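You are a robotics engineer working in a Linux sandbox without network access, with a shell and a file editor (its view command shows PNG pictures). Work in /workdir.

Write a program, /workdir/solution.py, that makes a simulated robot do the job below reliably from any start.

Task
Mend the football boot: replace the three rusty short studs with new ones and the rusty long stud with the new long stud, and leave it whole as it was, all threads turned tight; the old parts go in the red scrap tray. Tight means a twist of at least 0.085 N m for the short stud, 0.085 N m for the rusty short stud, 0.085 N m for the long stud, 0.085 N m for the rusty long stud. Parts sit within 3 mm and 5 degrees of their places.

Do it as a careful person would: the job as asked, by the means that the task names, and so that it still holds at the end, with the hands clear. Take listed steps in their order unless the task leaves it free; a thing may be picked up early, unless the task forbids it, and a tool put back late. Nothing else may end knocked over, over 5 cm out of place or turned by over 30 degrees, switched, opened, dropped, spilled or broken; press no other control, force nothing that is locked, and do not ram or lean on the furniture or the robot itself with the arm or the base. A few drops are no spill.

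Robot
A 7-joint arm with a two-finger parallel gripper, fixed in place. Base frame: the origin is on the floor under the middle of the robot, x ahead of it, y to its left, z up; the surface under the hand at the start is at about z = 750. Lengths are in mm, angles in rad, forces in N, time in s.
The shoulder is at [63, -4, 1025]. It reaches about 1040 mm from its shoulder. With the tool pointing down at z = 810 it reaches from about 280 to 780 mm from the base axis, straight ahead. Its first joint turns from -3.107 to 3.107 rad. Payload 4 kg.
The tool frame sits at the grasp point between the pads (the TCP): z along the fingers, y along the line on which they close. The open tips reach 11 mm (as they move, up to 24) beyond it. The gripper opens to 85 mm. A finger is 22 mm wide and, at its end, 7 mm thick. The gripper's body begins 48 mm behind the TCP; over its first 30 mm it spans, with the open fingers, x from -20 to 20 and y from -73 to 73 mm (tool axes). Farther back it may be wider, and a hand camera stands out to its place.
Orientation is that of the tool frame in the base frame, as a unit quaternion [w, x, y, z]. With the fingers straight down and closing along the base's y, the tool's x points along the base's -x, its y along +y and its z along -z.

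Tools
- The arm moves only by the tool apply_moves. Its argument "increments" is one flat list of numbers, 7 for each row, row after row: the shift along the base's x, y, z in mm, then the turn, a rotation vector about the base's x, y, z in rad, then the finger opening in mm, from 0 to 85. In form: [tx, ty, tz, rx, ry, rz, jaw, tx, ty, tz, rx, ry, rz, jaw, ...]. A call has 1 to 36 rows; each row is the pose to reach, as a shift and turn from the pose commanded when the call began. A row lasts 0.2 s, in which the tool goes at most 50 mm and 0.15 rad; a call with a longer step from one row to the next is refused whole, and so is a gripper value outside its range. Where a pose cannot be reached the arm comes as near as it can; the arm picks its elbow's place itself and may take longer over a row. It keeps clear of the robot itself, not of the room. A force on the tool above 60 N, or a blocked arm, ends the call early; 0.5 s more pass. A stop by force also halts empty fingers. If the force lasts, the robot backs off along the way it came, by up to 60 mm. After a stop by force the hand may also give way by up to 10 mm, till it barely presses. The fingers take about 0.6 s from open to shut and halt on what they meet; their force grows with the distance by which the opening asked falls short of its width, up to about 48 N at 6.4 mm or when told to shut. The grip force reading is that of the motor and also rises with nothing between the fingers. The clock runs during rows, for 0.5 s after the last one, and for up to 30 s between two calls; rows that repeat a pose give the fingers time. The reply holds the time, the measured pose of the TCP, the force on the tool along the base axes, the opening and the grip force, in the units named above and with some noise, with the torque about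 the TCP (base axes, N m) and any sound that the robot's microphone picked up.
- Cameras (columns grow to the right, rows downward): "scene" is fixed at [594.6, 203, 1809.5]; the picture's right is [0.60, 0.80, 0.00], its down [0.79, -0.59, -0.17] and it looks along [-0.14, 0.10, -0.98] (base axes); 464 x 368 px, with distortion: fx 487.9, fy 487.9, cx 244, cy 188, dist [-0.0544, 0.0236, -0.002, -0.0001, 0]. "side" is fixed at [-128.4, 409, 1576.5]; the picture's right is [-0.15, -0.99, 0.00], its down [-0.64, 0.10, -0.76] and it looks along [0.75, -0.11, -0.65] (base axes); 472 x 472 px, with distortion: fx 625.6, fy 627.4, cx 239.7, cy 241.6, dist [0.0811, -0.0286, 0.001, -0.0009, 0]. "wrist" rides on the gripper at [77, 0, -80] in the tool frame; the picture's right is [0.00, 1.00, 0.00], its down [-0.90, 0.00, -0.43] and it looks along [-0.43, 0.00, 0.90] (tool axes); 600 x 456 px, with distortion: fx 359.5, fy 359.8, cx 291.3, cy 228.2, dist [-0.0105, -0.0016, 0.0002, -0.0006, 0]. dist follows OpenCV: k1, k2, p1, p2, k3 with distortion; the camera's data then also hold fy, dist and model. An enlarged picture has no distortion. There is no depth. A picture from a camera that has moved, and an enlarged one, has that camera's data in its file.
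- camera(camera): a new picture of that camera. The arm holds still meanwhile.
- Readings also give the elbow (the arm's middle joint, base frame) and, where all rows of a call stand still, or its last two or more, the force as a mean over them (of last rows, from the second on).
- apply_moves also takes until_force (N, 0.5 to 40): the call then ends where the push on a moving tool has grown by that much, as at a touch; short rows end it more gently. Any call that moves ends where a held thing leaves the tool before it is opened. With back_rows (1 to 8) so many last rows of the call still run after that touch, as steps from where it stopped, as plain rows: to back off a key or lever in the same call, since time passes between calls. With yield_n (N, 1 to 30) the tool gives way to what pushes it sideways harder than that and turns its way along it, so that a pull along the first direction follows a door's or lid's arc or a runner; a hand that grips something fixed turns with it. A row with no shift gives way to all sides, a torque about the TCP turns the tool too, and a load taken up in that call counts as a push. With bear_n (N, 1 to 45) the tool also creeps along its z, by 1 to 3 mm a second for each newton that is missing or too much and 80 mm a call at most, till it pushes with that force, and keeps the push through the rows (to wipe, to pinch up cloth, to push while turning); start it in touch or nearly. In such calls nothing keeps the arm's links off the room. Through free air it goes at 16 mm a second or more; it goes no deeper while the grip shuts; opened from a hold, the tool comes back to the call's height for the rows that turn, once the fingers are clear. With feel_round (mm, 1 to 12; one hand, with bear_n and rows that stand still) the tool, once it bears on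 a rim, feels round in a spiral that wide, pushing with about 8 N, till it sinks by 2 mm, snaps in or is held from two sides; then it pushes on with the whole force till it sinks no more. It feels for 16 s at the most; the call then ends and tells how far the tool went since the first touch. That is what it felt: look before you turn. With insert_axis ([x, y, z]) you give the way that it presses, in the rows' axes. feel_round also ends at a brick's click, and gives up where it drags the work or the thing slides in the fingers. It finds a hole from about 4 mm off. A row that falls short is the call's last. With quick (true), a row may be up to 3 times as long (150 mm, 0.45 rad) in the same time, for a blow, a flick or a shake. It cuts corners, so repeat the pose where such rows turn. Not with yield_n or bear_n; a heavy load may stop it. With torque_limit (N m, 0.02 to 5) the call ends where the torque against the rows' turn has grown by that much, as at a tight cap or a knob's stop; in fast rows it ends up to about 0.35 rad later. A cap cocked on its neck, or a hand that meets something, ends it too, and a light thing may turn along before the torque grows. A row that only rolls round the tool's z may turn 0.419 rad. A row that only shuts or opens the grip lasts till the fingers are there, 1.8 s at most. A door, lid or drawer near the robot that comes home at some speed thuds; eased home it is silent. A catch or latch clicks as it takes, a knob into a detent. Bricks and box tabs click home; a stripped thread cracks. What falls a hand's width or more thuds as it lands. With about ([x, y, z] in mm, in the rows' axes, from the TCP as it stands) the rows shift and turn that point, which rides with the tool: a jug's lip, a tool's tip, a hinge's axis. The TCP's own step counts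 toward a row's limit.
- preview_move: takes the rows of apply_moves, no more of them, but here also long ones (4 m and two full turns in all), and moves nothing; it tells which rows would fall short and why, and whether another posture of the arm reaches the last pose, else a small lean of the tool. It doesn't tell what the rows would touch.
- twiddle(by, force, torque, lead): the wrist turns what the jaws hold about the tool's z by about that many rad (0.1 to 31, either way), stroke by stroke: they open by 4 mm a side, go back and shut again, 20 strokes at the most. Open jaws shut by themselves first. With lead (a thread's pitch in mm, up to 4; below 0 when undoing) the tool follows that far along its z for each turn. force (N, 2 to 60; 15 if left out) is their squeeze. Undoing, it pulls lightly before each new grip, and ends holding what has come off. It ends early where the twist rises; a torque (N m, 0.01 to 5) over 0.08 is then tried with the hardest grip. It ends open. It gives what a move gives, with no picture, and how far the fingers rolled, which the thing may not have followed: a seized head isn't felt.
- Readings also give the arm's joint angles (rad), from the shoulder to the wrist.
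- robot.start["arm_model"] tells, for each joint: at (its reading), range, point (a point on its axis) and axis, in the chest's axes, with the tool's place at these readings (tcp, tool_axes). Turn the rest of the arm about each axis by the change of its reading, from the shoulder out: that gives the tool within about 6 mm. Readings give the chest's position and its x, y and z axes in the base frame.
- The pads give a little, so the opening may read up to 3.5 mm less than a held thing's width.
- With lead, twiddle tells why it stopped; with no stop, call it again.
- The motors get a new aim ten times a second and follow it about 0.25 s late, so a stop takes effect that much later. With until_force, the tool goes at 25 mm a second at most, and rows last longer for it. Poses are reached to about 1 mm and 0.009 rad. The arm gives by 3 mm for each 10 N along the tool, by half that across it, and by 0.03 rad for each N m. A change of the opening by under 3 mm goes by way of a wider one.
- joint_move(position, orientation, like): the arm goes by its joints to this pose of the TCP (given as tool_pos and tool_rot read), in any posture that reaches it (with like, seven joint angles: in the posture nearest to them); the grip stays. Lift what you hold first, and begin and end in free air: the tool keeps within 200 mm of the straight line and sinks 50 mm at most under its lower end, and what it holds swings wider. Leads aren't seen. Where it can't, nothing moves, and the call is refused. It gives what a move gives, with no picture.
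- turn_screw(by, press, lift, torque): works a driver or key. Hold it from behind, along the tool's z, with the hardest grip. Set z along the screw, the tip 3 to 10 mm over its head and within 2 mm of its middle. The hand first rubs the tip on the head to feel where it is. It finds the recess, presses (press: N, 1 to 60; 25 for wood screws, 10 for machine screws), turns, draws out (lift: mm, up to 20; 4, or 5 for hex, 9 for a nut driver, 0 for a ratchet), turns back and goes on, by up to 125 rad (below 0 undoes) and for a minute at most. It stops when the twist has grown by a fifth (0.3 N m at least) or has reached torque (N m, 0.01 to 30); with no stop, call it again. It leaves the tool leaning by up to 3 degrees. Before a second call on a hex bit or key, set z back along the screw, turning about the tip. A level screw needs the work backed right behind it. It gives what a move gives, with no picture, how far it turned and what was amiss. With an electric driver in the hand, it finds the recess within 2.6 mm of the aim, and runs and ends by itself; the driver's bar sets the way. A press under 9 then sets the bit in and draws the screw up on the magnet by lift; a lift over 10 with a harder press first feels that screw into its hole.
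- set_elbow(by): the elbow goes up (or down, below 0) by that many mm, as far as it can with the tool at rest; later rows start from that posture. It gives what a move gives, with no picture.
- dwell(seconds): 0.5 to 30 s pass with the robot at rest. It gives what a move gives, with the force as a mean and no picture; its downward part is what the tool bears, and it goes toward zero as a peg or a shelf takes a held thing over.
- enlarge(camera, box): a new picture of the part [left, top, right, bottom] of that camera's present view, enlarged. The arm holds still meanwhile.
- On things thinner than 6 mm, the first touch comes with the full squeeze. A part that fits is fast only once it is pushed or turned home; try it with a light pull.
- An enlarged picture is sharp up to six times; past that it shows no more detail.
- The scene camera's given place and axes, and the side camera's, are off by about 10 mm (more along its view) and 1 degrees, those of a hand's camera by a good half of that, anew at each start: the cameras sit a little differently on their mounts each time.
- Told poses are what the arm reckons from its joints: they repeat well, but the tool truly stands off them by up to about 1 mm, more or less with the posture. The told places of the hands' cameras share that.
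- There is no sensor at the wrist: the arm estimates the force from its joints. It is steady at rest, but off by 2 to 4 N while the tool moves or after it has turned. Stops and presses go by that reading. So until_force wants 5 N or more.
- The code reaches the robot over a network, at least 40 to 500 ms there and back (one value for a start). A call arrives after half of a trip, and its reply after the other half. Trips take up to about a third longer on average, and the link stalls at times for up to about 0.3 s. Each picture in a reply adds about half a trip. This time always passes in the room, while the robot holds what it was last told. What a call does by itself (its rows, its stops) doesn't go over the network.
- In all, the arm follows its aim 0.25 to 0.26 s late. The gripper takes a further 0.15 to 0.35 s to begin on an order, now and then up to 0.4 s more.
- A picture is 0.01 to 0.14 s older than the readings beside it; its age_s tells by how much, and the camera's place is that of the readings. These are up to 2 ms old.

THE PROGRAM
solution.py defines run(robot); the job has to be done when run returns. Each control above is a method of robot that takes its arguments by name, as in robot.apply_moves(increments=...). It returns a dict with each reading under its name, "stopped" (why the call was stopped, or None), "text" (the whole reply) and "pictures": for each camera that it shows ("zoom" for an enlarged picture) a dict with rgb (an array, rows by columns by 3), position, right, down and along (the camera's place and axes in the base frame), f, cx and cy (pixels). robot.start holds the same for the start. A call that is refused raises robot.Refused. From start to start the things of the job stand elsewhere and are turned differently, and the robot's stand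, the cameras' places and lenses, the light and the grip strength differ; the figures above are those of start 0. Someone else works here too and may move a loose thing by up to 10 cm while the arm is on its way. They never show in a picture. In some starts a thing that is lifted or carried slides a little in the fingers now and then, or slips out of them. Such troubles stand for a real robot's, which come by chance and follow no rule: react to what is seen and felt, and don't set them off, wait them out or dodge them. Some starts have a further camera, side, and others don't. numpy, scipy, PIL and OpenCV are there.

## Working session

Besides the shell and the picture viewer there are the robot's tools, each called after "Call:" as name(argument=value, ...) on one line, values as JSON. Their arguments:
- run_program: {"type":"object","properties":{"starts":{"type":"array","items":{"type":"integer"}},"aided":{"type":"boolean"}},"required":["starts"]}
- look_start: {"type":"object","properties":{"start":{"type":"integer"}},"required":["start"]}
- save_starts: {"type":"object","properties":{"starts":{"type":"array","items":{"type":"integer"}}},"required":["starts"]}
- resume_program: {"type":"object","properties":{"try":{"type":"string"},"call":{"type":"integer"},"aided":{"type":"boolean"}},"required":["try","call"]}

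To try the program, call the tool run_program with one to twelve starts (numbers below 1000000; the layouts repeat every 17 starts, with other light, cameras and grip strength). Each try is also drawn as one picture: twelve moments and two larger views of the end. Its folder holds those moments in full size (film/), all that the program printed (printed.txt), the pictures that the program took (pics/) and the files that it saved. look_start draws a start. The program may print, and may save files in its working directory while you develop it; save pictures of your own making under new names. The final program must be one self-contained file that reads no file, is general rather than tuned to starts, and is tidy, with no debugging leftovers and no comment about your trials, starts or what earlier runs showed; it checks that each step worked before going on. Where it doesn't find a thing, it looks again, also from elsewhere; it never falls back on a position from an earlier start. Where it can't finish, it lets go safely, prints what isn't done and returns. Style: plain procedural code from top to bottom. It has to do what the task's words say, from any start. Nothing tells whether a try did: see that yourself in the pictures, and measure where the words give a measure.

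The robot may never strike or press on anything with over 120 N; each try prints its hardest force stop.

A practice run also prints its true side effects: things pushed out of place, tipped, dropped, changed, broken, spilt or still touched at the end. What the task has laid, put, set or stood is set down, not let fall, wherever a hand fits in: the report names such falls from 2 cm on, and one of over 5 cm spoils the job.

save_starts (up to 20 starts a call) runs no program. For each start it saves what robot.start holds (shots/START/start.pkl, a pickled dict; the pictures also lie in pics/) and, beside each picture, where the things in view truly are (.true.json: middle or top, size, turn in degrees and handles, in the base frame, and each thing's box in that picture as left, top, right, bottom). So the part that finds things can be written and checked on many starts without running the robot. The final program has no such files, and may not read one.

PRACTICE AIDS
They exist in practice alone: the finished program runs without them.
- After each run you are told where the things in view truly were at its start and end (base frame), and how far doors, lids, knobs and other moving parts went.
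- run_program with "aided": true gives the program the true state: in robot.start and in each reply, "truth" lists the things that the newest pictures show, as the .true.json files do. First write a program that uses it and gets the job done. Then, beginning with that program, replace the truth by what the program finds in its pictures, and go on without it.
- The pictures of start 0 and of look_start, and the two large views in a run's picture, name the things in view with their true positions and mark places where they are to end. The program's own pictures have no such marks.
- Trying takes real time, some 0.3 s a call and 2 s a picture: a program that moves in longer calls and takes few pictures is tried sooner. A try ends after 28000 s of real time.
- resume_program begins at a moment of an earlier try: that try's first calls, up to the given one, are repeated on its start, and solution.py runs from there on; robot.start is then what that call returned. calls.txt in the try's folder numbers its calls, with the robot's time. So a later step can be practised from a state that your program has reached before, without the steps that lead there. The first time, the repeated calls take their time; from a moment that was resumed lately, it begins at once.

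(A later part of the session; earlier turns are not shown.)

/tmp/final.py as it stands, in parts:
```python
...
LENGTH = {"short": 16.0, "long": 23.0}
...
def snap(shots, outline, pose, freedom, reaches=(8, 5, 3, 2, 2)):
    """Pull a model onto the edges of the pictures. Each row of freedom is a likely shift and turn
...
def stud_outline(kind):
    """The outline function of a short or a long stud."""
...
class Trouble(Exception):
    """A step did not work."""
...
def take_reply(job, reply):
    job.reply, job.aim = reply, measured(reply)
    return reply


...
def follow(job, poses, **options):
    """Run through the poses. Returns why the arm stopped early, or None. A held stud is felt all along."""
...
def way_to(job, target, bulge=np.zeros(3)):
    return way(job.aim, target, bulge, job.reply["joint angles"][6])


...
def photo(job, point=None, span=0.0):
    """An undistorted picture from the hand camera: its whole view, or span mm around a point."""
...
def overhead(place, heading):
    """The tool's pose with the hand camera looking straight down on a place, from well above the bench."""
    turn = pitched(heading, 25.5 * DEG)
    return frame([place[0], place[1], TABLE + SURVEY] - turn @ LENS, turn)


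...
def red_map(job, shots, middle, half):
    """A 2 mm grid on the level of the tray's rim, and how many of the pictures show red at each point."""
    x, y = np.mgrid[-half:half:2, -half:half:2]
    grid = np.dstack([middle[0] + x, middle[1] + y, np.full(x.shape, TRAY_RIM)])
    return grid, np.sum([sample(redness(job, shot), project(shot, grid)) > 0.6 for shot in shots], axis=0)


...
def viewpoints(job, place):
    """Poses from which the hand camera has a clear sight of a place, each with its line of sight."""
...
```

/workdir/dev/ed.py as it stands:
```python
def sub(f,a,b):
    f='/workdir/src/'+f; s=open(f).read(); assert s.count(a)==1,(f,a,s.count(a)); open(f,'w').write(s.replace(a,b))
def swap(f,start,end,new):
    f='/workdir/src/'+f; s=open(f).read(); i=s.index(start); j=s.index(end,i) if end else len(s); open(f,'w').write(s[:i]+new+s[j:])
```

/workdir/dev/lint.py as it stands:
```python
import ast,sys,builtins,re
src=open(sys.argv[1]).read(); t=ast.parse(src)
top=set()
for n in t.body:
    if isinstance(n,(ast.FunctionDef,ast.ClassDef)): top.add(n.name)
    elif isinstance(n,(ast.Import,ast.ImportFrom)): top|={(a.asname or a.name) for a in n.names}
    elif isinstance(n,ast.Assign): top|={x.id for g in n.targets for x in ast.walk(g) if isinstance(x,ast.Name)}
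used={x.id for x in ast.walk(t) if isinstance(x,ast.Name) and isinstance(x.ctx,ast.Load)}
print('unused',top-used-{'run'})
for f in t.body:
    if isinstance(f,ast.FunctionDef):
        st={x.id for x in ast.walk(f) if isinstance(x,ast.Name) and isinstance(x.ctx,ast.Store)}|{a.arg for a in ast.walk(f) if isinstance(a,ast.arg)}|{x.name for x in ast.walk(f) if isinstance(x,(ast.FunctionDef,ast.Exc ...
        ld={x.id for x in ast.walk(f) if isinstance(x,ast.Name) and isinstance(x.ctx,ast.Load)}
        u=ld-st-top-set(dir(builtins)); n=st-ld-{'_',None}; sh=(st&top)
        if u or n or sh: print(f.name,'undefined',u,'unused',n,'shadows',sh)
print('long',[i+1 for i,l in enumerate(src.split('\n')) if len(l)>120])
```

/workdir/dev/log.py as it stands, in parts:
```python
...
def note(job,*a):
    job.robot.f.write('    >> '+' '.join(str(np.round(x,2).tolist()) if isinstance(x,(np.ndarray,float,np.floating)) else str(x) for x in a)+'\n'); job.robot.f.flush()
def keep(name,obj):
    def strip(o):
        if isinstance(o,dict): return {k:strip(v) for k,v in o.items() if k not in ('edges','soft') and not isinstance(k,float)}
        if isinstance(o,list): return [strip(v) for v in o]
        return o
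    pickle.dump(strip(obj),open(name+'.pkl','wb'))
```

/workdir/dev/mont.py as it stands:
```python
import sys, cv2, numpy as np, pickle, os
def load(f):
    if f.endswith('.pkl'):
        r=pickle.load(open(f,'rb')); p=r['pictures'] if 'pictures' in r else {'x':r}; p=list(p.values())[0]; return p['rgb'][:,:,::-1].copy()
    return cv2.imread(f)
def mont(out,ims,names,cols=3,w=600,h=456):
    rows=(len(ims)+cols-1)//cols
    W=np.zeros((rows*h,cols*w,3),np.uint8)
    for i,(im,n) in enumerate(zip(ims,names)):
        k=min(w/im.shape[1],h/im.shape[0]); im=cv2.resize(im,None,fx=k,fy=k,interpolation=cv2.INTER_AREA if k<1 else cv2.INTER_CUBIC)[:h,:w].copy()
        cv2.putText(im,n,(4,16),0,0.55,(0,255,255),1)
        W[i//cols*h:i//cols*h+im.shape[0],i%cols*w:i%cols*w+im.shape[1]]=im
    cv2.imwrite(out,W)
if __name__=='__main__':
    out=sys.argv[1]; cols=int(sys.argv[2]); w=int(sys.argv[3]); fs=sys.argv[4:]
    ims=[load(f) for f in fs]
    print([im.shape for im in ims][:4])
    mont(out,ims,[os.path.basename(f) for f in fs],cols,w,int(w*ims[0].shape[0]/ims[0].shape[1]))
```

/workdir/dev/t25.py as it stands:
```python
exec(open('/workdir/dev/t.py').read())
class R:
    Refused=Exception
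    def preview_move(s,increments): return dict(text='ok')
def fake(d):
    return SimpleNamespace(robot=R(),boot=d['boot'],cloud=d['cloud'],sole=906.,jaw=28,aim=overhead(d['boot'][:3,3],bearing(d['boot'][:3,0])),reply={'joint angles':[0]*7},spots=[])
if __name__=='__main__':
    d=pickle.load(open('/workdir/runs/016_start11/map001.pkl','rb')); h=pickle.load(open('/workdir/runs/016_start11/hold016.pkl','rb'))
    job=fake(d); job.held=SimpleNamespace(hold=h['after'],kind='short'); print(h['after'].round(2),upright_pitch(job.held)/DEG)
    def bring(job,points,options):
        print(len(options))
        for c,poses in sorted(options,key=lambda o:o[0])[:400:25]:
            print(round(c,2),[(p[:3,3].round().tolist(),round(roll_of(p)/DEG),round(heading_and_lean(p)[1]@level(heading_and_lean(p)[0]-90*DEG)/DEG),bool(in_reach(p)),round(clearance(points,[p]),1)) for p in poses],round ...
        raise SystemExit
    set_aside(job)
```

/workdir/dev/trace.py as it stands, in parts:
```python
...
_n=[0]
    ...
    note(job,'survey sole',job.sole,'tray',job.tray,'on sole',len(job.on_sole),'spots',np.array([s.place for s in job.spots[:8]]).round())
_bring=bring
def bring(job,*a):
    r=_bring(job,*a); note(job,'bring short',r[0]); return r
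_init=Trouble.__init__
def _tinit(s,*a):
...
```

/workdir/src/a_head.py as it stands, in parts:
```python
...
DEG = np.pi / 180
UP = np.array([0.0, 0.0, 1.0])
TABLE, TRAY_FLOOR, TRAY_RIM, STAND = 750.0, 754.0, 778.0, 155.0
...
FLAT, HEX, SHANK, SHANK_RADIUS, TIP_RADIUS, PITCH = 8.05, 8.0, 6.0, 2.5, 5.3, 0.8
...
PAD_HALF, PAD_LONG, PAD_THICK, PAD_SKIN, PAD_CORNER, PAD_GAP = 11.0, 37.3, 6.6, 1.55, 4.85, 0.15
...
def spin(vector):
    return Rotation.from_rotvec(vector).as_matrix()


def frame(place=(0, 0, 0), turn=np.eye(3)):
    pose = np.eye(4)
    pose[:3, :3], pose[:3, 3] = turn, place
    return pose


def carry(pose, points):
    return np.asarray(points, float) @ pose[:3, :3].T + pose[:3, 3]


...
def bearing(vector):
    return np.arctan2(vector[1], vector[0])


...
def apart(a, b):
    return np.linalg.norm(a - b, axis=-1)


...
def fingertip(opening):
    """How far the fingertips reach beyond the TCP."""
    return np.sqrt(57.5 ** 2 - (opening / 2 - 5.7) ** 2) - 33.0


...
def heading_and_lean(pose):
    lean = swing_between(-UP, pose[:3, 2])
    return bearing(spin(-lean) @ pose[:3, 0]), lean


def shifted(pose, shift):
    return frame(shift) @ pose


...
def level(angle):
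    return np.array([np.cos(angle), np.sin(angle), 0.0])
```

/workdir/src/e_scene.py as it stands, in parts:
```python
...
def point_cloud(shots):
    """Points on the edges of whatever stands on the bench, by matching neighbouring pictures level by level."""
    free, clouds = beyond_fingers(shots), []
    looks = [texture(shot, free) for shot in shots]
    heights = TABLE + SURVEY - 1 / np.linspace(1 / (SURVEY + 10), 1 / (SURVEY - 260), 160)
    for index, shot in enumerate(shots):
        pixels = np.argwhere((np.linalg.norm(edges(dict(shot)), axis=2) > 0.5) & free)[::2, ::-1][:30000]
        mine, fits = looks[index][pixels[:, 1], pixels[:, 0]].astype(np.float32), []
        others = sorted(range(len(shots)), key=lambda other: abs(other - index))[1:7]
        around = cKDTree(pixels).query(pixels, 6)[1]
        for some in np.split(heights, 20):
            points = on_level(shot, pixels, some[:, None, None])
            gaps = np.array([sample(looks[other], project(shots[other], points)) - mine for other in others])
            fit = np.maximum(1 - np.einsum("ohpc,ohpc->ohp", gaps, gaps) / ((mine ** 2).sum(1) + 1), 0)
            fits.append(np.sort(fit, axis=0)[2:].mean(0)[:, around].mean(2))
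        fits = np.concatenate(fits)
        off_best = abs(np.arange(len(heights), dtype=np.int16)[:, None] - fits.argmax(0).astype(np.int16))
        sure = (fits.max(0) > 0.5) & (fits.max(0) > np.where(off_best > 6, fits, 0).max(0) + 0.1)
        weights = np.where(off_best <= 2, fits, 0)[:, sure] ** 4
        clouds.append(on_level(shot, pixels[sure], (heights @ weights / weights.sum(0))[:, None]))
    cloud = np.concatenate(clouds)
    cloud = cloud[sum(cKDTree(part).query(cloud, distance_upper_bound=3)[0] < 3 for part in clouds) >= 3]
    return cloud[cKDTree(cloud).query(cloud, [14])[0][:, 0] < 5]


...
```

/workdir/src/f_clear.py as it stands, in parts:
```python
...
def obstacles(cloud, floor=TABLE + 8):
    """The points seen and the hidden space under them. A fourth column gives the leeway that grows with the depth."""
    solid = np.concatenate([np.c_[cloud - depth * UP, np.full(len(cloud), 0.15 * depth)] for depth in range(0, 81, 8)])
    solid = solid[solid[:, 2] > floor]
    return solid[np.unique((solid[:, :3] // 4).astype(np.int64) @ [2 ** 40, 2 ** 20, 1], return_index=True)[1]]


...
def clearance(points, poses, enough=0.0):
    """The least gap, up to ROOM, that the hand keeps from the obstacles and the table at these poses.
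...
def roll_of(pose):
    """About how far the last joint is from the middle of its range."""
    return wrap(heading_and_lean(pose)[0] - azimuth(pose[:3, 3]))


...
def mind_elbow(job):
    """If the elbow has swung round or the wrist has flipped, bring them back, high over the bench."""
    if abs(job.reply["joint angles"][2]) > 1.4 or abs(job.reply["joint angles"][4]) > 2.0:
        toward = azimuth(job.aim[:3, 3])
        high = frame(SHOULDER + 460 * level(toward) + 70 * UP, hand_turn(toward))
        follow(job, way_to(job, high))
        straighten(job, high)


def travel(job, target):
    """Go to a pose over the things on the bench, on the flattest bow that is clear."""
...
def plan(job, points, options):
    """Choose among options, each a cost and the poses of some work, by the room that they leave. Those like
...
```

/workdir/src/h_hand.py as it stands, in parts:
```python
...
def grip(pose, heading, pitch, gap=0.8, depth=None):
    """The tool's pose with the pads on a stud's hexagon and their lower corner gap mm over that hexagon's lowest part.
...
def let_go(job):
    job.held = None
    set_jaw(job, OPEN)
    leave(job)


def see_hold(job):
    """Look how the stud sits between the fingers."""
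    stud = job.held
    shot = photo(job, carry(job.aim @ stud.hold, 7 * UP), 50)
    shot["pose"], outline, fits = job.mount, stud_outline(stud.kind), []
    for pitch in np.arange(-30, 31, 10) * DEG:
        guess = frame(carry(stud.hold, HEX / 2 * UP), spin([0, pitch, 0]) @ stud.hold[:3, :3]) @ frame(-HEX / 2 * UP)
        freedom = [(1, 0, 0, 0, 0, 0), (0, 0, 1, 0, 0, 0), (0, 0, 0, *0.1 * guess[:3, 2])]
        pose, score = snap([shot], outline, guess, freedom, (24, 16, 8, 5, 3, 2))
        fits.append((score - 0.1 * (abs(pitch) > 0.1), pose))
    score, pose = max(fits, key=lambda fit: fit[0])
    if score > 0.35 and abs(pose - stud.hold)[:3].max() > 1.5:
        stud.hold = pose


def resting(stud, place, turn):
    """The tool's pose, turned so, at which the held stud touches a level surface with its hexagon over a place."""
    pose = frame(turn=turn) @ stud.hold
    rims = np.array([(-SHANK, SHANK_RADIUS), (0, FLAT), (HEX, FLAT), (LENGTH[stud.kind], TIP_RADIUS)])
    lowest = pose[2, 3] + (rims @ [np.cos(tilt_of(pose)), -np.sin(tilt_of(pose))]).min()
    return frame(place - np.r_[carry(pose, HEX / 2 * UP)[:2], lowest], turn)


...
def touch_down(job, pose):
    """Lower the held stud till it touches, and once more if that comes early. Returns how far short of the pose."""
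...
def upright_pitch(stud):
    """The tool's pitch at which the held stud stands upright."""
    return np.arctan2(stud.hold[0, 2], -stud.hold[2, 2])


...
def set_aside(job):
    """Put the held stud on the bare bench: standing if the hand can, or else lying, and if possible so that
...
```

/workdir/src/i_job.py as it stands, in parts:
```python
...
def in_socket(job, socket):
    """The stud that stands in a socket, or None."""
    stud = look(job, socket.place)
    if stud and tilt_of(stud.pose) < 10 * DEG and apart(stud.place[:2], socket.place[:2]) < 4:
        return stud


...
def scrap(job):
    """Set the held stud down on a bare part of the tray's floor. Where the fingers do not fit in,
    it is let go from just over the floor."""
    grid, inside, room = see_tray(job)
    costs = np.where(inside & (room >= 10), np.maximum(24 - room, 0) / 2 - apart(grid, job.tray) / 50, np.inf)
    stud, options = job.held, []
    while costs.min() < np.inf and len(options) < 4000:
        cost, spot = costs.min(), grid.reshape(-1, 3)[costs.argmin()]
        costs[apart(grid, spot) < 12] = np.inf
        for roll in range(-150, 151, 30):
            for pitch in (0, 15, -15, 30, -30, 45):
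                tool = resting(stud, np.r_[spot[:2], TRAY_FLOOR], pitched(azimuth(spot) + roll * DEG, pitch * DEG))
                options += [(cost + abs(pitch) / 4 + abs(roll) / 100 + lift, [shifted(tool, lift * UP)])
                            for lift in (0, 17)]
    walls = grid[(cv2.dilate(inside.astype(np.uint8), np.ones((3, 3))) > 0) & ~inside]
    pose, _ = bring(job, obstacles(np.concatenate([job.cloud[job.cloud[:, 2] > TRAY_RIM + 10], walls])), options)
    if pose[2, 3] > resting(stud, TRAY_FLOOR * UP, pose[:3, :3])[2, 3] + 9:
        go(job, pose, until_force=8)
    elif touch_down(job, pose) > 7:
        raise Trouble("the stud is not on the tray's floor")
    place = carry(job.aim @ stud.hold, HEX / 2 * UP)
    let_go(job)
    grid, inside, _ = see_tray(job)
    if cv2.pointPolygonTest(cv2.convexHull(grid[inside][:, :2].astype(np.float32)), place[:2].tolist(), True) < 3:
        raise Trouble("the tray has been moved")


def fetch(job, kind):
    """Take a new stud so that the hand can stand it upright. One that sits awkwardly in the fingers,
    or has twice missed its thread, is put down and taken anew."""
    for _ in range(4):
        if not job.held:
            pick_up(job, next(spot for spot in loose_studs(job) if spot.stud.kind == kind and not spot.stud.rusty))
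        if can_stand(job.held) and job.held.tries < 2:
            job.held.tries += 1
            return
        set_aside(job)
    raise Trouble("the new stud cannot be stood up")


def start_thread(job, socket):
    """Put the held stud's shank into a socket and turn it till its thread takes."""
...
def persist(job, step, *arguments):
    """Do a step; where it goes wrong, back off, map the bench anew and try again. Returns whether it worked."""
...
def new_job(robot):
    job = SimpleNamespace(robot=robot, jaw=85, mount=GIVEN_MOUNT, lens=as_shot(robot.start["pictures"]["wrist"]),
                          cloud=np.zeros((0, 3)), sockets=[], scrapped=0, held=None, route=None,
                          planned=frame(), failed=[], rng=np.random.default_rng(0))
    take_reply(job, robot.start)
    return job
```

```bash
cd /workdir && sed -i 's/        around = cKDTree(pixels)/        beside = cKDTree(pixels)/; s/\[:, around\]\.mean(2)/[:, beside].mean(2)/' src/e_scene.py && sed -i "s/spots=\[\])/spots=[],failed=[])/" dev/t25.py && cat > dev/t40.py <<'E'
exec(open('/workdir/dev/t25.py').read().split("if __name__")[0])
import time,json,re
from multiprocessing import Pool
cv2.setNumThreads(1)
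maps={}
for f in sorted(glob.glob('/workdir/runs/01[67]_*/map001.pkl')+glob.glob('/workdir/runs/020_*/map001.pkl')):
    maps[int(re.search(r'start(\d+)',f).group(1))%17]=f
def desc(p):
    hh,l=heading_and_lean(p); return '%s r%.0f p%.0f'%(p[:3,3].round().astype(int).tolist(),roll_of(p)/DEG,l@level(hh-90*DEG)/DEG)
class Done(Exception): pass
def bring(job,points,options):
    t=time.time(); r=plan(job,points,options); job.r=r[0]; job.out+=' | %s g%.0f %.0fs'%(desc(r[0][-1]),clearance(points,r[0]),time.time()-t); raise Done
def see_tray(job):
    x,y=np.mgrid[-170:170:2,-170:170:2]; grid=np.dstack([job.tray[0]+x,job.tray[1]+y,np.full(x.shape,TRAY_RIM)])
    q=(grid-job.tray)@spin(job.tyaw*UP); red=(abs(q[...,0])<45)&(abs(q[...,1])<55)
    for p in job.put: red&=apart(grid[...,:2],p[:2])>12
    return grid,red,2*cv2.distanceTransform(red.astype(np.uint8),cv2.DIST_L2,5)
def one(n):
    d=pickle.load(open(maps[n],'rb')); th=json.load(open('/workdir/shots/%d/pics/000_scene.true.json'%n))['things']
    job=fake(d); job.out='%d tray'%n; job.put=[]; job.boss=913.
    tr=[t for t in th if 'tray' in t['name']][0]; job.tray=np.array([*tr['top'][:2],TRAY_RIM]); job.tyaw=tr['yaw']*DEG
    for kind in ('short','short','short','long'):
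        job.held=SimpleNamespace(kind=kind,hold=frame([0,0,26.8],np.diag([-1.,1,-1])))
        try: scrap(job)
        except Done: job.put.append((job.r[-1]@job.held.hold)[:3,3])
        except Trouble as e: job.out+=' | FAIL'
    job.out+='\n   aside'
    for pitch in (0,40,-35,100):
        tool=grip(frame([0,0,0]),0,pitch*DEG) if pitch<70 else None
        job.held=SimpleNamespace(kind='short',hold=np.linalg.inv(tool) if pitch<70 else np.linalg.inv(grip(frame(turn=spin([0,90*DEG,0])),np.pi,-10*DEG))@frame(turn=spin([0,90*DEG,0])))
        job.out+=' U%.0f'%(upright_pitch(job.held)/DEG)
        try: set_aside(job)
        except Done: pass
        except Trouble as e: job.out+=' | FAIL'
    return job.out
if __name__=='__main__':
    print(sorted(maps))
    with Pool(2) as p:
        for o in p.imap(one,sorted(maps)): print(o,flush=True)
E
time python3 dev/t40.py
```

```text
[0, 1, 2, 3, 4, 5, 6, 7, 8, 9, 10, 11, 12, 13, 14, 15, 16]
0 tray | [678, 227, 786] r30 p15 g6 3s | [709, 262, 786] r60 p15 g1 4s | [694, 210, 804] r-30 p0 g0 6s | [710, 228, 804] r-30 p0 g0 6s
   aside U0 | [589, 130, 781] r0 p0 g12 0s U40 | [582, 128, 783] r0 p40 g12 0s U-35 | [363, 361, 783] r30 p-35 g12 0s U-100 | [621, 160, 777] r0 p-10 g12 0s
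1 tray | [179, -593, 787] r-30 p0 g11 2s | [169, -561, 787] r30 p0 g2 3s | [205, -605, 786] r60 p15 g4 3s | [149, -585, 804] r0 p0 g0 5s
   aside U0 | [86, -471, 781] r0 p0 g12 0s U40 | [86, -463, 783] r0 p40 g12 0s U-35 | [348, -223, 783] r0 p-35 g12 0s U-100 | [113, -502, 777] r-30 p-10 g12 0s
2 tray | [574, -205, 787] r-30 p0 g12 1s | [614, -215, 787] r30 p0 g5 2s | [546, -217, 787] r30 p0 g3 2s | [561, -183, 786] r-59 p-15 g2 4s
   aside U0 | [402, -173, 781] r0 p0 g12 0s U40 | [433, 227, 783] r-31 p40 g12 0s U-35 | [408, -176, 783] r0 p-35 g12 0s U-100 | [444, 225, 777] r-60 p-10 g12 0s
3 tray | [719, 147, 787] r60 p0 g12 1s | [749, 163, 787] r0 p0 g4 2s | [737, 185, 787] r-90 p0 g0 3s | [737, 125, 804] r-60 p0 g4 2s
   aside U0 | [585, 61, 781] r0 p0 g12 0s U40 | [577, 60, 783] r0 p40 g12 0s U-35 | [333, 318, 783] r0 p-35 g12 0s U-100 | [616, 90, 777] r0 p-10 g12 0s
4 tray | [568, -194, 787] r-90 p0 g12 1s | [570, -154, 787] r-90 p0 g7 2s | [600, -196, 786] r0 p15 g7 2s | [608, -172, 786] r-89 p-15 g0 3s
   aside U0 | [496, -106, 781] r0 p0 g12 0s U40 | [489, 171, 783] r0 p40 g12 0s U-35 | [501, 58, 783] r30 p-35 g12 0s U-100 | [539, 173, 777] r-30 p-10 g12 0s
5 tray | [632, -317, 787] r-60 p0 g12 1s | [598, -317, 787] r30 p0 g4 2s | [666, -317, 787] r-150 p0 g4 2s | [632, -287, 786] r-60 p-15 g7 2s
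   aside U0 | [450, -266, 781] r0 p0 g12 0s U40 | [444, -262, 783] r0 p40 g12 0s U-35 | [455, 95, 783] r0 p-35 g12 0s U-100 | [492, -269, 777] r-30 p-10 g12 0s
6 tray | [548, -314, 787] r30 p0 g12 1s | [526, -290, 787] r0 p0 g6 2s | [536, -344, 787] r-60 p0 g0 2s | [570, -338, 804] r-30 p0 g0 3s
   aside U0 | [434, -329, 781] r0 p0 g12 0s U40 | [429, -324, 783] r0 p40 g12 0s U-35 | [450, -7, 783] r30 p-35 g12 0s U-100 | [435, -332, 777] r-30 p-10 g12 0s
7 tray | [428, -65, 787] r60 p0 g12 1s | [460, -37, 787] r-120 p0 g12 1s | [452, -81, 787] r150 p0 g2 3s | [416, -39, 787] r-30 p0 g0 3s
   aside U0 | [407, -248, 781] r0 p0 g12 0s U40 | [480, -245, 783] r0 p40 g12 0s U-35 | [412, -251, 783] r0 p-35 g12 0s U-100 | [490, -249, 777] r30 p-10 g12 0s
8 tray | [589, -353, 786] r-60 p-15 g12 2s | [583, -309, 784] r-89 p-30 g5 5s | [617, -349, 804] r30 p0 g2 6s | [561, -361, 804] r0 p0 g0 6s
   aside U0 | [413, -324, 781] r0 p0 g12 0s U40 | [407, -319, 783] r0 p40 g12 0s U-35 | [418, -1, 783] r29 p-35 g12 0s U-100 | [454, -327, 777] r-30 p-10 g12 0s
9 tray | [507, -198, 787] r-30 p0 g12 1s | [497, -232, 787] r90 p0 g8 2s | [523, -170, 787] r-120 p0 g1 5s | [477, -202, 787] r0 p0 g1 4s
   aside U0 | [447, -303, 781] r0 p0 g12 0s U40 | [441, -298, 783] r0 p40 g12 0s U-35 | [449, 99, 783] r0 p-35 g12 0s U-100 | [450, -303, 777] r30 p-10 g12 0s
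10 tray | [455, -202, 787] r-90 p0 g12 1s | [457, -166, 787] r-90 p0 g6 2s | [484, -211, 786] r0 p15 g2 2s | [427, -190, 804] r0 p0 g2 3s
   aside U0 | [397, -271, 781] r0 p0 g12 0s U40 | [390, -270, 783] r31 p40 g12 0s U-35 | [402, -275, 783] r0 p-35 g12 0s U-100 | [400, -270, 777] r60 p-10 g12 0s
11 tray | [674, -205, 787] r-30 p0 g12 1s | [714, -215, 787] r30 p0 g4 2s | [646, -217, 787] r30 p0 g2 2s | [661, -183, 786] r-60 p-15 g2 3s
   aside U0 | [500, -187, 781] r0 p0 g12 0s U40 | [493, -184, 783] r0 p40 g12 0s U-35 | [505, 97, 783] r30 p-35 g12 0s U-100 | [582, -188, 777] r0 p-10 g12 0s
12 tray | [549, -173, 787] r-90 p0 g12 1s | [585, -165, 786] r-119 p-15 g7 2s | [537, -143, 787] r-30 p0 g0 3s | [575, -198, 803] r-30 p15 g3 4s
   aside U0 | [511, -265, 781] r0 p0 g12 0s U40 | [505, -261, 783] r0 p40 g12 0s U-35 | [516, 59, 783] r30 p-35 g12 0s U-100 | [514, -265, 777] r30 p-10 g12 0s
13 tray | [632, -417, 787] r-60 p0 g12 1s | [598, -417, 787] r30 p0 g3 2s | [620, -389, 786] r-60 p-15 g5 2s | [660, -417, 786] r30 p15 g3 2s
   aside U0 | [459, -400, 781] r0 p0 g12 0s U40 | [454, -395, 783] r0 p40 g12 0s U-35 | [462, 0, 783] r0 p-35 g12 0s U-100 | [461, -402, 777] r0 p-10 g12 0s
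14 tray | [661, -179, 786] r-89 p-15 g11 3s | [691, -161, 784] r-119 p-30 g4 5s | [695, -195, 804] r-30 p0 g2 5s | [633, -175, 804] r30 p0 g0 4s
   aside U0 | [507, -183, 781] r0 p0 g12 0s U40 | [500, -180, 783] r0 p40 g12 0s U-35 | [512, -107, 783] r-30 p-35 g12 0s U-100 | [552, 217, 777] r-30 p-10 g12 0s
15 tray | [574, -255, 787] r-30 p0 g12 1s | [614, -265, 787] r30 p0 g5 2s | [544, -255, 787] r30 p0 g4 2s | [566, -283, 787] r-60 p0 g3 3s
   aside U0 | [404, -225, 781] r0 p0 g12 0s U40 | [478, -219, 783] r0 p40 g12 0s U-35 | [410, -228, 783] r0 p-35 g12 0s U-100 | [444, -227, 777] r-60 p-10 g12 0s
16 tray | [500, -122, 787] r-120 p0 g12 2s | [496, -86, 787] r-60 p0 g7 2s | [524, -138, 786] r150 p-15 g5 3s | [468, -100, 804] r0 p0 g0 3s
   aside U0 | [456, -299, 781] r0 p0 g12 0s U40 | [450, -294, 783] r0 p40 g12 0s U-35 | [456, 25, 783] r30 p-35 g12 0s U-100 | [538, -299, 777] r0 p-10 g12 0s
real	2m15.576s
user	4m13.527s
sys	0m4.380s
```

```bash
cd /workdir && cat > /tmp/e3.py <<'E'
import sys; sys.path.insert(0,'/workdir/dev')
from ed import *
sub('i_job.py','(room >= 10)','(room >= 13)')
sub('i_job.py','''                options += [(cost + abs(pitch) / 4 + abs(roll) / 100 + lift, [shifted(tool, lift * UP)])
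                            for lift in (0, 17)]
''','''                tips = carry(tool, [(x, 0, fingertip(16)) for x in (-PAD_HALF, PAD_HALF)])[:, 2].min()
                options += [(cost + abs(pitch) / 4 + abs(roll) / 100 + 0.7 * lift, [shifted(tool, lift * UP)])
                            for lift in (0, TRAY_RIM + 3 - tips)]
''')
sub('i_job.py','''Where the fingers do not fit in,
    it is let go from just over the floor."""''','''Where the fingers do not fit in,
    it is let go with their tips at the rim."""''')
E
python3 /tmp/e3.py; sed -i "s/    for pitch in (0,40,-35,100):/    for pitch in ():/; s/job.out+='\\\\n   aside'/pass/" dev/t40.py; time python3 dev/t40.py
```

```text
[0, 1, 2, 3, 4, 5, 6, 7, 8, 9, 10, 11, 12, 13, 14, 15, 16]
0 tray | [678, 227, 786] r30 p15 g6 4s | [709, 262, 786] r60 p15 g1 4s | [694, 210, 805] r-30 p0 g2 3s | [669, 255, 808] r61 p30 g5 4s
1 tray | [179, -593, 787] r-30 p0 g11 2s | [169, -561, 787] r30 p0 g2 3s | [205, -605, 786] r60 p15 g4 3s | [149, -585, 805] r0 p0 g2 2s
2 tray | [574, -205, 787] r-30 p0 g12 1s | [614, -215, 787] r30 p0 g5 2s | [546, -217, 787] r30 p0 g3 2s | [561, -183, 786] r-59 p-15 g2 2s
3 tray | [719, 147, 787] r60 p0 g12 1s | [749, 163, 787] r0 p0 g4 2s | [737, 185, 787] r-90 p0 g0 2s | [737, 125, 805] r-60 p0 g4 1s
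4 tray | [568, -194, 787] r-90 p0 g12 1s | [570, -154, 787] r-90 p0 g7 2s | [600, -196, 786] r0 p15 g7 2s | [608, -172, 786] r-89 p-15 g0 2s
5 tray | [632, -317, 787] r-60 p0 g12 1s | [598, -317, 787] r30 p0 g4 1s | [666, -317, 787] r-150 p0 g4 2s | [632, -287, 786] r-60 p-15 g7 1s
6 tray | [548, -314, 787] r30 p0 g12 1s | [526, -290, 787] r0 p0 g6 1s | [536, -344, 787] r-60 p0 g0 2s | [570, -338, 805] r-30 p0 g2 2s
7 tray | [428, -65, 787] r60 p0 g12 1s | [460, -37, 787] r-120 p0 g12 1s | [452, -81, 787] r150 p0 g2 2s | [416, -39, 787] r-30 p0 g0 1s
8 tray | [589, -353, 786] r-60 p-15 g12 2s | [583, -309, 784] r-89 p-30 g5 4s | [561, -361, 805] r0 p0 g2 3s | [617, -361, 805] r-30 p0 g2 3s
9 tray | [507, -198, 787] r-30 p0 g12 1s | [497, -232, 787] r90 p0 g8 2s | [523, -170, 787] r-120 p0 g1 3s | [477, -202, 787] r0 p0 g1 2s
10 tray | [455, -202, 787] r-90 p0 g12 1s | [457, -166, 787] r-90 p0 g6 2s | [484, -211, 786] r0 p15 g2 2s | [427, -190, 805] r0 p0 g3 2s
11 tray | [674, -205, 787] r-30 p0 g12 1s | [714, -215, 787] r30 p0 g4 2s | [646, -217, 787] r30 p0 g2 1s | [661, -183, 786] r-60 p-15 g2 2s
12 tray | [549, -173, 787] r-90 p0 g12 1s | [585, -165, 786] r-119 p-15 g7 2s | [537, -143, 787] r-30 p0 g0 2s | [575, -198, 807] r-30 p15 g7 2s
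13 tray | [632, -417, 787] r-60 p0 g12 1s | [598, -417, 787] r30 p0 g3 1s | [620, -389, 786] r-60 p-15 g5 1s | [660, -417, 786] r30 p15 g3 2s
14 tray | [661, -179, 786] r-89 p-15 g11 3s | [691, -161, 784] r-119 p-30 g4 4s | [695, -195, 805] r-30 p0 g3 3s | [633, -175, 805] r30 p0 g2 2s
15 tray | [574, -255, 787] r-30 p0 g12 1s | [614, -265, 787] r30 p0 g5 2s | [544, -255, 787] r30 p0 g4 2s | [566, -283, 787] r-60 p0 g3 2s
16 tray | [500, -122, 787] r-120 p0 g12 2s | [496, -86, 787] r-60 p0 g7 2s | [524, -138, 786] r150 p-15 g5 2s | [468, -100, 805] r0 p0 g2 2s
real	1m9.099s
user	2m8.458s
sys	0m7.118s
```

```bash
cd /workdir && cat > /tmp/e4.py <<'E'
import sys; sys.path.insert(0,'/workdir/dev')
from ed import *
swap('i_job.py','def see_tray','    stud, options = job.held, []','''def room_in(mask):
    return 2 * cv2.distanceTransform(mask.astype(np.uint8), cv2.DIST_L2, 5)


def see_tray(job):
    """Look into the tray. Returns a grid over it, and at each point the bare room and the room to its rim."""
    travel(job, viewpoints(job, job.tray)[0][1])
    grid, red = red_map(job, [photo(job)], job.tray, 170)
    if room_in(red).max() < 12:
        raise Trouble("the tray is not in sight")
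    labels = cv2.connectedComponents(red.astype(np.uint8))[1]
    bare = (labels == labels.flat[room_in(red).argmax()]).astype(np.uint8)
    whole = cv2.fillConvexPoly(bare.copy(), cv2.convexHull(cv2.findNonZero(bare)), 1)
    job.tray = grid[whole > 0].mean(0)
    return grid, room_in(bare), room_in(whole)


def scrap(job):
    """Set the held stud down on a bare part of the tray's floor. Where the fingers do not fit in,
    it is let go with their tips at the rim."""
    grid, room, to_rim = see_tray(job)
    costs = np.maximum(24 - room, 0) / 2 + 10 * (room < 13) - apart(grid, job.tray) / 50
    costs[to_rim < 13] = np.inf
''')
swap('i_job.py','    walls = grid','def fetch','''    walls = grid[(cv2.dilate(room, np.ones((3, 3))) > 0) & (room == 0)]
    pose, _ = bring(job, obstacles(np.concatenate([job.cloud[job.cloud[:, 2] > TRAY_RIM + 10], walls])), options)
    if pose[2, 3] > resting(stud, TRAY_FLOOR * UP, pose[:3, :3])[2, 3] + 9:
        follow(job, [pose], until_force=8)
    elif touch_down(job, pose) > 7:
        raise Trouble("the stud is not on the tray's floor")
    place = carry(job.aim @ stud.hold, HEX / 2 * UP)
    let_go(job)
    grid, _, to_rim = see_tray(job)
    if to_rim.flat[apart(grid, place).argmin()] < 3:
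        raise Trouble("the tray has been moved")


''')
E
python3 /tmp/e4.py; sed -n '/^def room_in/,/^def fetch/p' src/i_job.py; for f in runs/020_start*/printed.txt; do echo "== $f"; sort $f | uniq -c | sort -rn | head -6 | cut -c1-150; done
```

```text
def room_in(mask):
    return 2 * cv2.distanceTransform(mask.astype(np.uint8), cv2.DIST_L2, 5)


def see_tray(job):
    """Look into the tray. Returns a grid over it, and at each point the bare room and the room to its rim."""
    travel(job, viewpoints(job, job.tray)[0][1])
    grid, red = red_map(job, [photo(job)], job.tray, 170)
    if room_in(red).max() < 12:
        raise Trouble("the tray is not in sight")
    labels = cv2.connectedComponents(red.astype(np.uint8))[1]
    bare = (labels == labels.flat[room_in(red).argmax()]).astype(np.uint8)
    whole = cv2.fillConvexPoly(bare.copy(), cv2.convexHull(cv2.findNonZero(bare)), 1)
    job.tray = grid[whole > 0].mean(0)
    return grid, room_in(bare), room_in(whole)


def scrap(job):
    """Set the held stud down on a bare part of the tray's floor. Where the fingers do not fit in,
    it is let go with their tips at the rim."""
    grid, room, to_rim = see_tray(job)
    costs = np.maximum(24 - room, 0) / 2 + 10 * (room < 13) - apart(grid, job.tray) / 50
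    costs[to_rim < 13] = np.inf
    stud, options = job.held, []
    while costs.min() < np.inf and len(options) < 4000:
        cost, spot = costs.min(), grid.reshape(-1, 3)[costs.argmin()]
        costs[apart(grid, spot) < 12] = np.inf
        for roll in range(-150, 151, 30):
            for pitch in (0, 15, -15, 30, -30, 45):
                tool = resting(stud, np.r_[spot[:2], TRAY_FLOOR], pitched(azimuth(spot) + roll * DEG, pitch * DEG))
                tips = carry(tool, [(x, 0, fingertip(16)) for x in (-PAD_HALF, PAD_HALF)])[:, 2].min()
                options += [(cost + abs(pitch) / 4 + abs(roll) / 100 + 0.7 * lift, [shifted(tool, lift * UP)])
                            for lift in (0, TRAY_RIM + 3 - tips)]
    walls = grid[(cv2.dilate(room, np.ones((3, 3))) > 0) & (room == 0)]
    pose, _ = bring(job, obstacles(np.concatenate([job.cloud[job.cloud[:, 2] > TRAY_RIM + 10], walls])), options)
    if pose[2, 3] > resting(stud, TRAY_FLOOR * UP, pose[:3, :3])[2, 3] + 9:
        follow(job, [pose], until_force=8)
    elif touch_down(job, pose) > 7:
        raise Trouble("the stud is not on the tray's floor")
    place = carry(job.aim @ stud.hold, HEX / 2 * UP)
    let_go(job)
    grid, _, to_rim = see_tray(job)
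    if to_rim.flat[apart(grid, place).argmin()] < 3:
        raise Trouble("the tray has been moved")


def fetch(job, kind):
== runs/020_start17/printed.txt
      7 take out: the hand finds no room
      7 set aside: the hand finds no room
      1 Not done: there is no place to put the held stud, so the work ends here.
      1 Not done for the long stud's socket at [504. 424. 920.]: its rusty stud is not in the tray.
== runs/020_start19/printed.txt
      7 set aside: the hand finds no room
      5 put in: the hand finds no room
      1 put in: the stud does not find the socket
      1 put in: the arm stopped on its way: stopped in row 1: the held thing left the tool; the commanded pose is now the measured one
      1 Not done: there is no place to put the held stud, so the work ends here.
      1 Not done for the short stud's socket at [601. -88. 920.]: it has no tight new stud.
== runs/020_start21/printed.txt
      1 put in: it found no way there; nothing moved
== runs/020_start22/printed.txt
== runs/020_start25/printed.txt
      7 set aside: the hand finds no room
      7 put in: the stud that is wanted is nowhere in sight
      5 put in: the hand finds no room
      1 put in: the stud does not find the socket
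      1 put in: the arm stopped on its way: stopped in row 1: the held thing left the tool; the commanded pose is now the measured one
      1 Not done: there is no place to put the held stud, so the work ends here.
== runs/020_start26/printed.txt
== runs/020_start27/printed.txt
== runs/020_start29/printed.txt
== runs/020_start30/printed.txt
      7 set aside: the hand finds no room
      6 put in: the hand finds no room
      4 take out: the hand finds no room
      4 put in: the stud that is wanted is nowhere in sight
      3 put in: the arm stopped on its way: None
      1 put in: the stud does not find the socket
== runs/020_start31/printed.txt
      3 take out: the hand finds no room
== runs/020_start32/printed.txt
      7 set aside: the hand finds no room
      5 put in: the hand finds no room
      5 put in: the arm stopped on its way: stopped in row 2: the force on the tool changed by as much as was asked; the commanded pose now lies on th
      1 put in: the thread has not taken
      1 put in: the arm stopped on its way: stopped in row 1: the held thing left the tool; the commanded pose is now the measured one
      1 put in: the arm stopped on its way: stopped in row 1: the force on the tool changed by as much as was asked; the commanded pose now lies on th
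== runs/020_start33/printed.txt
```

```bash
cd /workdir && cat > dev/t41.py <<'E'
exec(open('/workdir/dev/t.py').read())
from multiprocessing import Pool
cv2.setNumThreads(1)
def fit(shot,hold,kind):
    outline,fits=stud_outline(kind),[]
    for pitch in np.arange(-30, 31, 10) * DEG:
        guess = frame(carry(hold, HEX / 2 * UP), spin([0, pitch, 0]) @ hold[:3, :3]) @ frame(-HEX / 2 * UP)
        freedom = [(1, 0, 0, 0, 0, 0), (0, 0, 1, 0, 0, 0), (0, 0, 0, *0.1 * guess[:3, 2])]
        pose, score = snap([shot], outline, guess, freedom, (24, 16, 8, 5, 3, 2))
        fits.append(score)
    return np.array(fits)
def one(f):
    d=pickle.load(open(f,'rb')); h=d['before']; s=d['shots'][0]
    off=frame(carry(h, HEX / 2 * UP), spin([0, 20*DEG, 0]) @ h[:3, :3]) @ frame(-HEX / 2 * UP)
    return f,fit(s,h,d['kind']),fit(s,off,d['kind'])
if __name__=='__main__':
    fs=sorted(glob.glob('/workdir/runs/020_*/hold*.pkl'))
    with Pool(2) as p: R=p.map(one,fs)
    a=np.array([r[1] for r in R]); b=np.array([r[2] for r in R])
    print(len(R),a.mean(0).round(2)); adv=np.delete(a,3,1).max(1)-a[:,3]; print('false adv',np.percentile(adv,[0,10,50,90,97,100]).round(2))
    adv=np.delete(b,3,1).max(1)-b[:,3]; print('true adv (20 deg)',np.percentile(adv,[0,10,50,90,100]).round(2),np.bincount(b.argmax(1)))
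E
time python3 dev/t41.py
```

```text
159 [0.23 0.27 0.37 0.47 0.34 0.25 0.2 ]
false adv [-0.2  -0.15 -0.09 -0.03  0.04  0.15]
true adv (20 deg) [0.02 0.14 0.23 0.31 0.41] [  5 149   4   0   1]
real	0m28.990s
user	0m54.097s
sys	0m1.724s
```

```bash
cd /workdir && python3 - <<'E'
import sys; sys.path.insert(0,'/workdir/dev')
from ed import *
sub('h_hand.py','''    if score > 0.35 and abs(pose - stud.hold)[:3].max() > 1.5:
''','''    if score > 0.35 and (abs(pose - stud.hold)[:3, 2:] > [0.1, 1.5]).any():
''')
E
cat > dev/x7.py <<'E'


# DEV fault injection
import os
class Cap(Exception): pass
def run(robot):
    job = new_job(robot)
    m=re.search(r'start_?(\d+)',os.getcwd()); n=int(m.group(1)) if m else int(abs(robot.start['tool_pos'][0]*10+robot.start['tool_pos'][1]*70))
    note(job,'cwd',os.getcwd(),n); rng=np.random.default_rng(n)
    g=globals(); plain_travel,plain_bring,plain_thread=travel,bring,start_thread
    todo={'rusty':n%4,'new':n%3}; g['LATE']=1700
    def drop():
        note(job,'INJECT drop at',job.aim[:3,3])
        job.robot.apply_moves(increments=[0,0,0,0,0,0,40]*2); job.robot.apply_moves(increments=[0,0,0,0,0,0,0]*3)
    def travel_(job,target):
        if job.reply['t']>2100: raise Cap()
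        if job.held and job.held.rusty and todo['rusty']>0:
            part=(0,0.15,0.5,0.9)[todo['rusty']]; todo['rusty']=0; w=way_to(job,target); plain_travel(job,w[int(part*(len(w)-1))]); drop()
        if job.held and not job.held.rusty and todo['new']>0:
            part=(0,0.3,0.8)[todo['new']]; todo['new']=-9; w=way_to(job,target); plain_travel(job,shifted(w[int(part*(len(w)-1))],15*UP)); drop()
        plain_travel(job,target)
    def bring_(job,points,options):
        if job.held.rusty and n%2==0: options=options[1::2]
        return plain_bring(job,points,options)
    def thread_(job,socket):
        if -2<todo['new']<=0:
            todo['new']-=1; note(job,'INJECT miss'); socket=SimpleNamespace(place=socket.place+[0,6,0])
        plain_thread(job,socket)
        s=in_socket(job,socket); note(job,'THREADED',bool(s)); raise Cap()
    g.update(travel=travel_,bring=bring_,start_thread=thread_)
    try:
        if not persist(job,get_ready): return
        rusty=sorted((s for s in job.sockets if s.rusty),key=lambda s:LENGTH[s.kind]); socket=rusty[(n//2)%4]
        print(socket.kind,socket.place.round(),todo)
        print('take_out',persist(job,take_out,socket),round(job.reply['t']))
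        print('put_in',persist(job,put_in,socket))
    except Cap: print('end',round(job.reply['t']))
E
python3 - <<'E'
s=open('/workdir/dev/trace.py').read()
s=s.replace('''_bring=bring
def bring(job,*a):
    r=_bring(job,*a); note(job,'bring short',r[0]); return r
''','''_touch_down=touch_down
def touch_down(job,*a):
    r=_touch_down(job,*a); note(job,'touch short',r); return r
_see_tray=see_tray
def see_tray(job):
    r=_see_tray(job); _n[0]+=1; keep('tray%03d'%_n[0],dict(room=r[1].astype(np.float16),rim=r[2].astype(np.float16),corner=r[0][0,0])); note(job,'tray%03d'%_n[0],job.tray,'room',float(r[1].max()),float(r[2].max())); return r
''')
open('/workdir/dev/trace.py','w').write(s)
E
bash dev/build.sh dev/x7.py; cat src/[a-z]_*.py > /tmp/final.py; python3 dev/lint.py /tmp/final.py; df -h /workdir | tail -1; du -sh runs; sed -n '/^def put_in/,/^def find_boot/p;/^def persist/,$p' src/i_job.py
```

```text
unused set()
pad_outline undefined set() unused {'pose'} shadows set()
tip_found undefined set() unused {'shot'} shadows set()
long []
/dev/vda        252G  9.6G   72G  12% /
8.2G	runs
def put_in(job, socket):
    """Get a new stud into a socket and turn it tight, from wherever that has got to."""
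    stud = None if job.held else in_socket(job, socket)
    if stud and stud.rusty:
        raise Trouble("the rusty stud is still in the socket")
    if not stud:
        fetch(job, socket.kind)
        start_thread(job, socket)
        stud = in_socket(job, socket)
    if not stud:
        raise Trouble("the new stud is not in its socket")
    turn_stud(job, stud, 1, torque=TWIST)
    let_go(job)
    stud = in_socket(job, socket)
    if not stud:
        raise Trouble("the new stud is not in its socket")
    if stud.pose[2, 3] > job.boss + 2.5 or stud.kind != socket.kind:
        unscrew(job, stud)
        set_aside(job)
        raise Trouble("the new stud is not seated, or is of the wrong kind")


def find_boot(job):
def persist(job, step, *arguments):
    """Do a step; where it goes wrong, back off, map the bench anew and try again. Returns whether it worked."""
    for attempt in range(6):
        try:
            set_jaw(job, 0 if job.held else OPEN)
            leave(job)
            if job.sockets and attempt > (2 if job.held else 0):
                survey(job)
            step(job, *arguments)
            return True
        except (Trouble, job.robot.Refused) as trouble:
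            print("%s: %s" % (step.__name__.replace("_", " "), trouble))
            job.failed.append(job.planned)
        if job.reply["t"] > LATE:
            break
    return False


def new_job(robot):
    job = SimpleNamespace(robot=robot, jaw=85, mount=GIVEN_MOUNT, lens=as_shot(robot.start["pictures"]["wrist"]),
                          cloud=np.zeros((0, 3)), sockets=[], scrapped=0, held=None, route=None,
                          planned=frame(), failed=[], rng=np.random.default_rng(0))
    take_reply(job, robot.start)
    return job
```

```bash
cd /workdir && cat > dev/t42.py <<'E'
exec(open('/workdir/dev/t.py').read())
import json
class Mock:
    class Refused(Exception): pass
    def __init__(s,pose): s.p=pose; s.floor=0; s.t=0
    def rep(s,stop=None,w=16): return dict(tool_pos=s.p[:3,3],tool_rot=np.roll(Rotation.from_matrix(s.p[:3,:3]).as_quat(),1),stopped=stop,width=w,text='',t=s.t,**{'joint angles':[0]*7})
    def preview_move(s,increments): return dict(text='ok')
    def apply_moves(s,increments,until_force=None):
        rows=np.array(increments).reshape(-1,7); p0=s.p; assert len(rows)<=36; last=np.zeros(7); s.t+=1
        for r in rows:
            assert np.linalg.norm(r[:3]-last[:3])<50; last=r
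            s.p=frame(p0[:3,3]+r[:3],spin(r[3:6])@p0[:3,:3])
            if until_force==8 and len(rows)>1 and s.p[2,3]<job.planned[2,3]+.5: return s.rep('force',max(r[6],16))
        return s.rep(None,max(r[6],16))
d=pickle.load(open('/workdir/runs/020_start17/map001.pkl','rb')); th=json.load(open('/workdir/shots/0/pics/000_scene.true.json'))['things']
tr=[t for t in th if 'tray' in t['name']][0]; put=[]
r=Mock(overhead(d['boot'][:3,3],bearing(d['boot'][:3,0])))
job=SimpleNamespace(robot=r,boot=d['boot'],cloud=d['cloud'],sole=906.,jaw=0,spots=[],failed=[],planned=frame(),route=None,tray=d['tray'],sockets=[1],boss=913.); take_reply(job,r.rep())
see_hold=lambda job:None; photo=lambda job:None; survey=lambda job:print('survey')
def red_map(job,shots,middle,half):
    x,y=np.mgrid[-170:170:2,-170:170:2]; grid=np.dstack([middle[0]+x,middle[1]+y,np.full(x.shape,TRAY_RIM)])
    q=(grid-[*tr['top'][:2],0])@spin(tr['yaw']*DEG*UP); red=(abs(q[...,0])<45)&(abs(q[...,1])<55)
    for p in put: red&=apart(grid[...,:2],p[:2])>16
    return grid,red.astype(int)
for k in range(6):
    s=job.held=SimpleNamespace(kind='short',hold=frame([0,0,26.8],np.diag([-1.,1,-1])),tries=0)
    print(persist(job,scrap),job.planned[:3,3].round()); put.append((job.planned@s.hold)[:3,3])
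job.held=s; print(persist(job,set_aside),job.planned[:3,3].round())
job.held=s; print(persist(job,lambda job:(fetch(job,'short'),start_thread(job,SimpleNamespace(place=carry(job.boot,[20,-60,15]))))),job.planned[:3,3].round()) if 0 else 0
job.held=s; s.tries=0
try: fetch(job,'short'); start_thread(job,SimpleNamespace(place=carry(job.boot,[-28,-63,15])))
except Trouble as e: print(e)
E
time python3 dev/t42.py
```

```text
True [677. 229. 786.]
True [709. 262. 786.]
True [712. 238. 805.]
True [663. 255. 808.]
True [740. 265. 808.]
True [694. 210. 805.]
True [589. 130. 783.]
the fingers do not hold the stud
real	0m27.143s
user	0m25.467s
sys	0m1.863s
```

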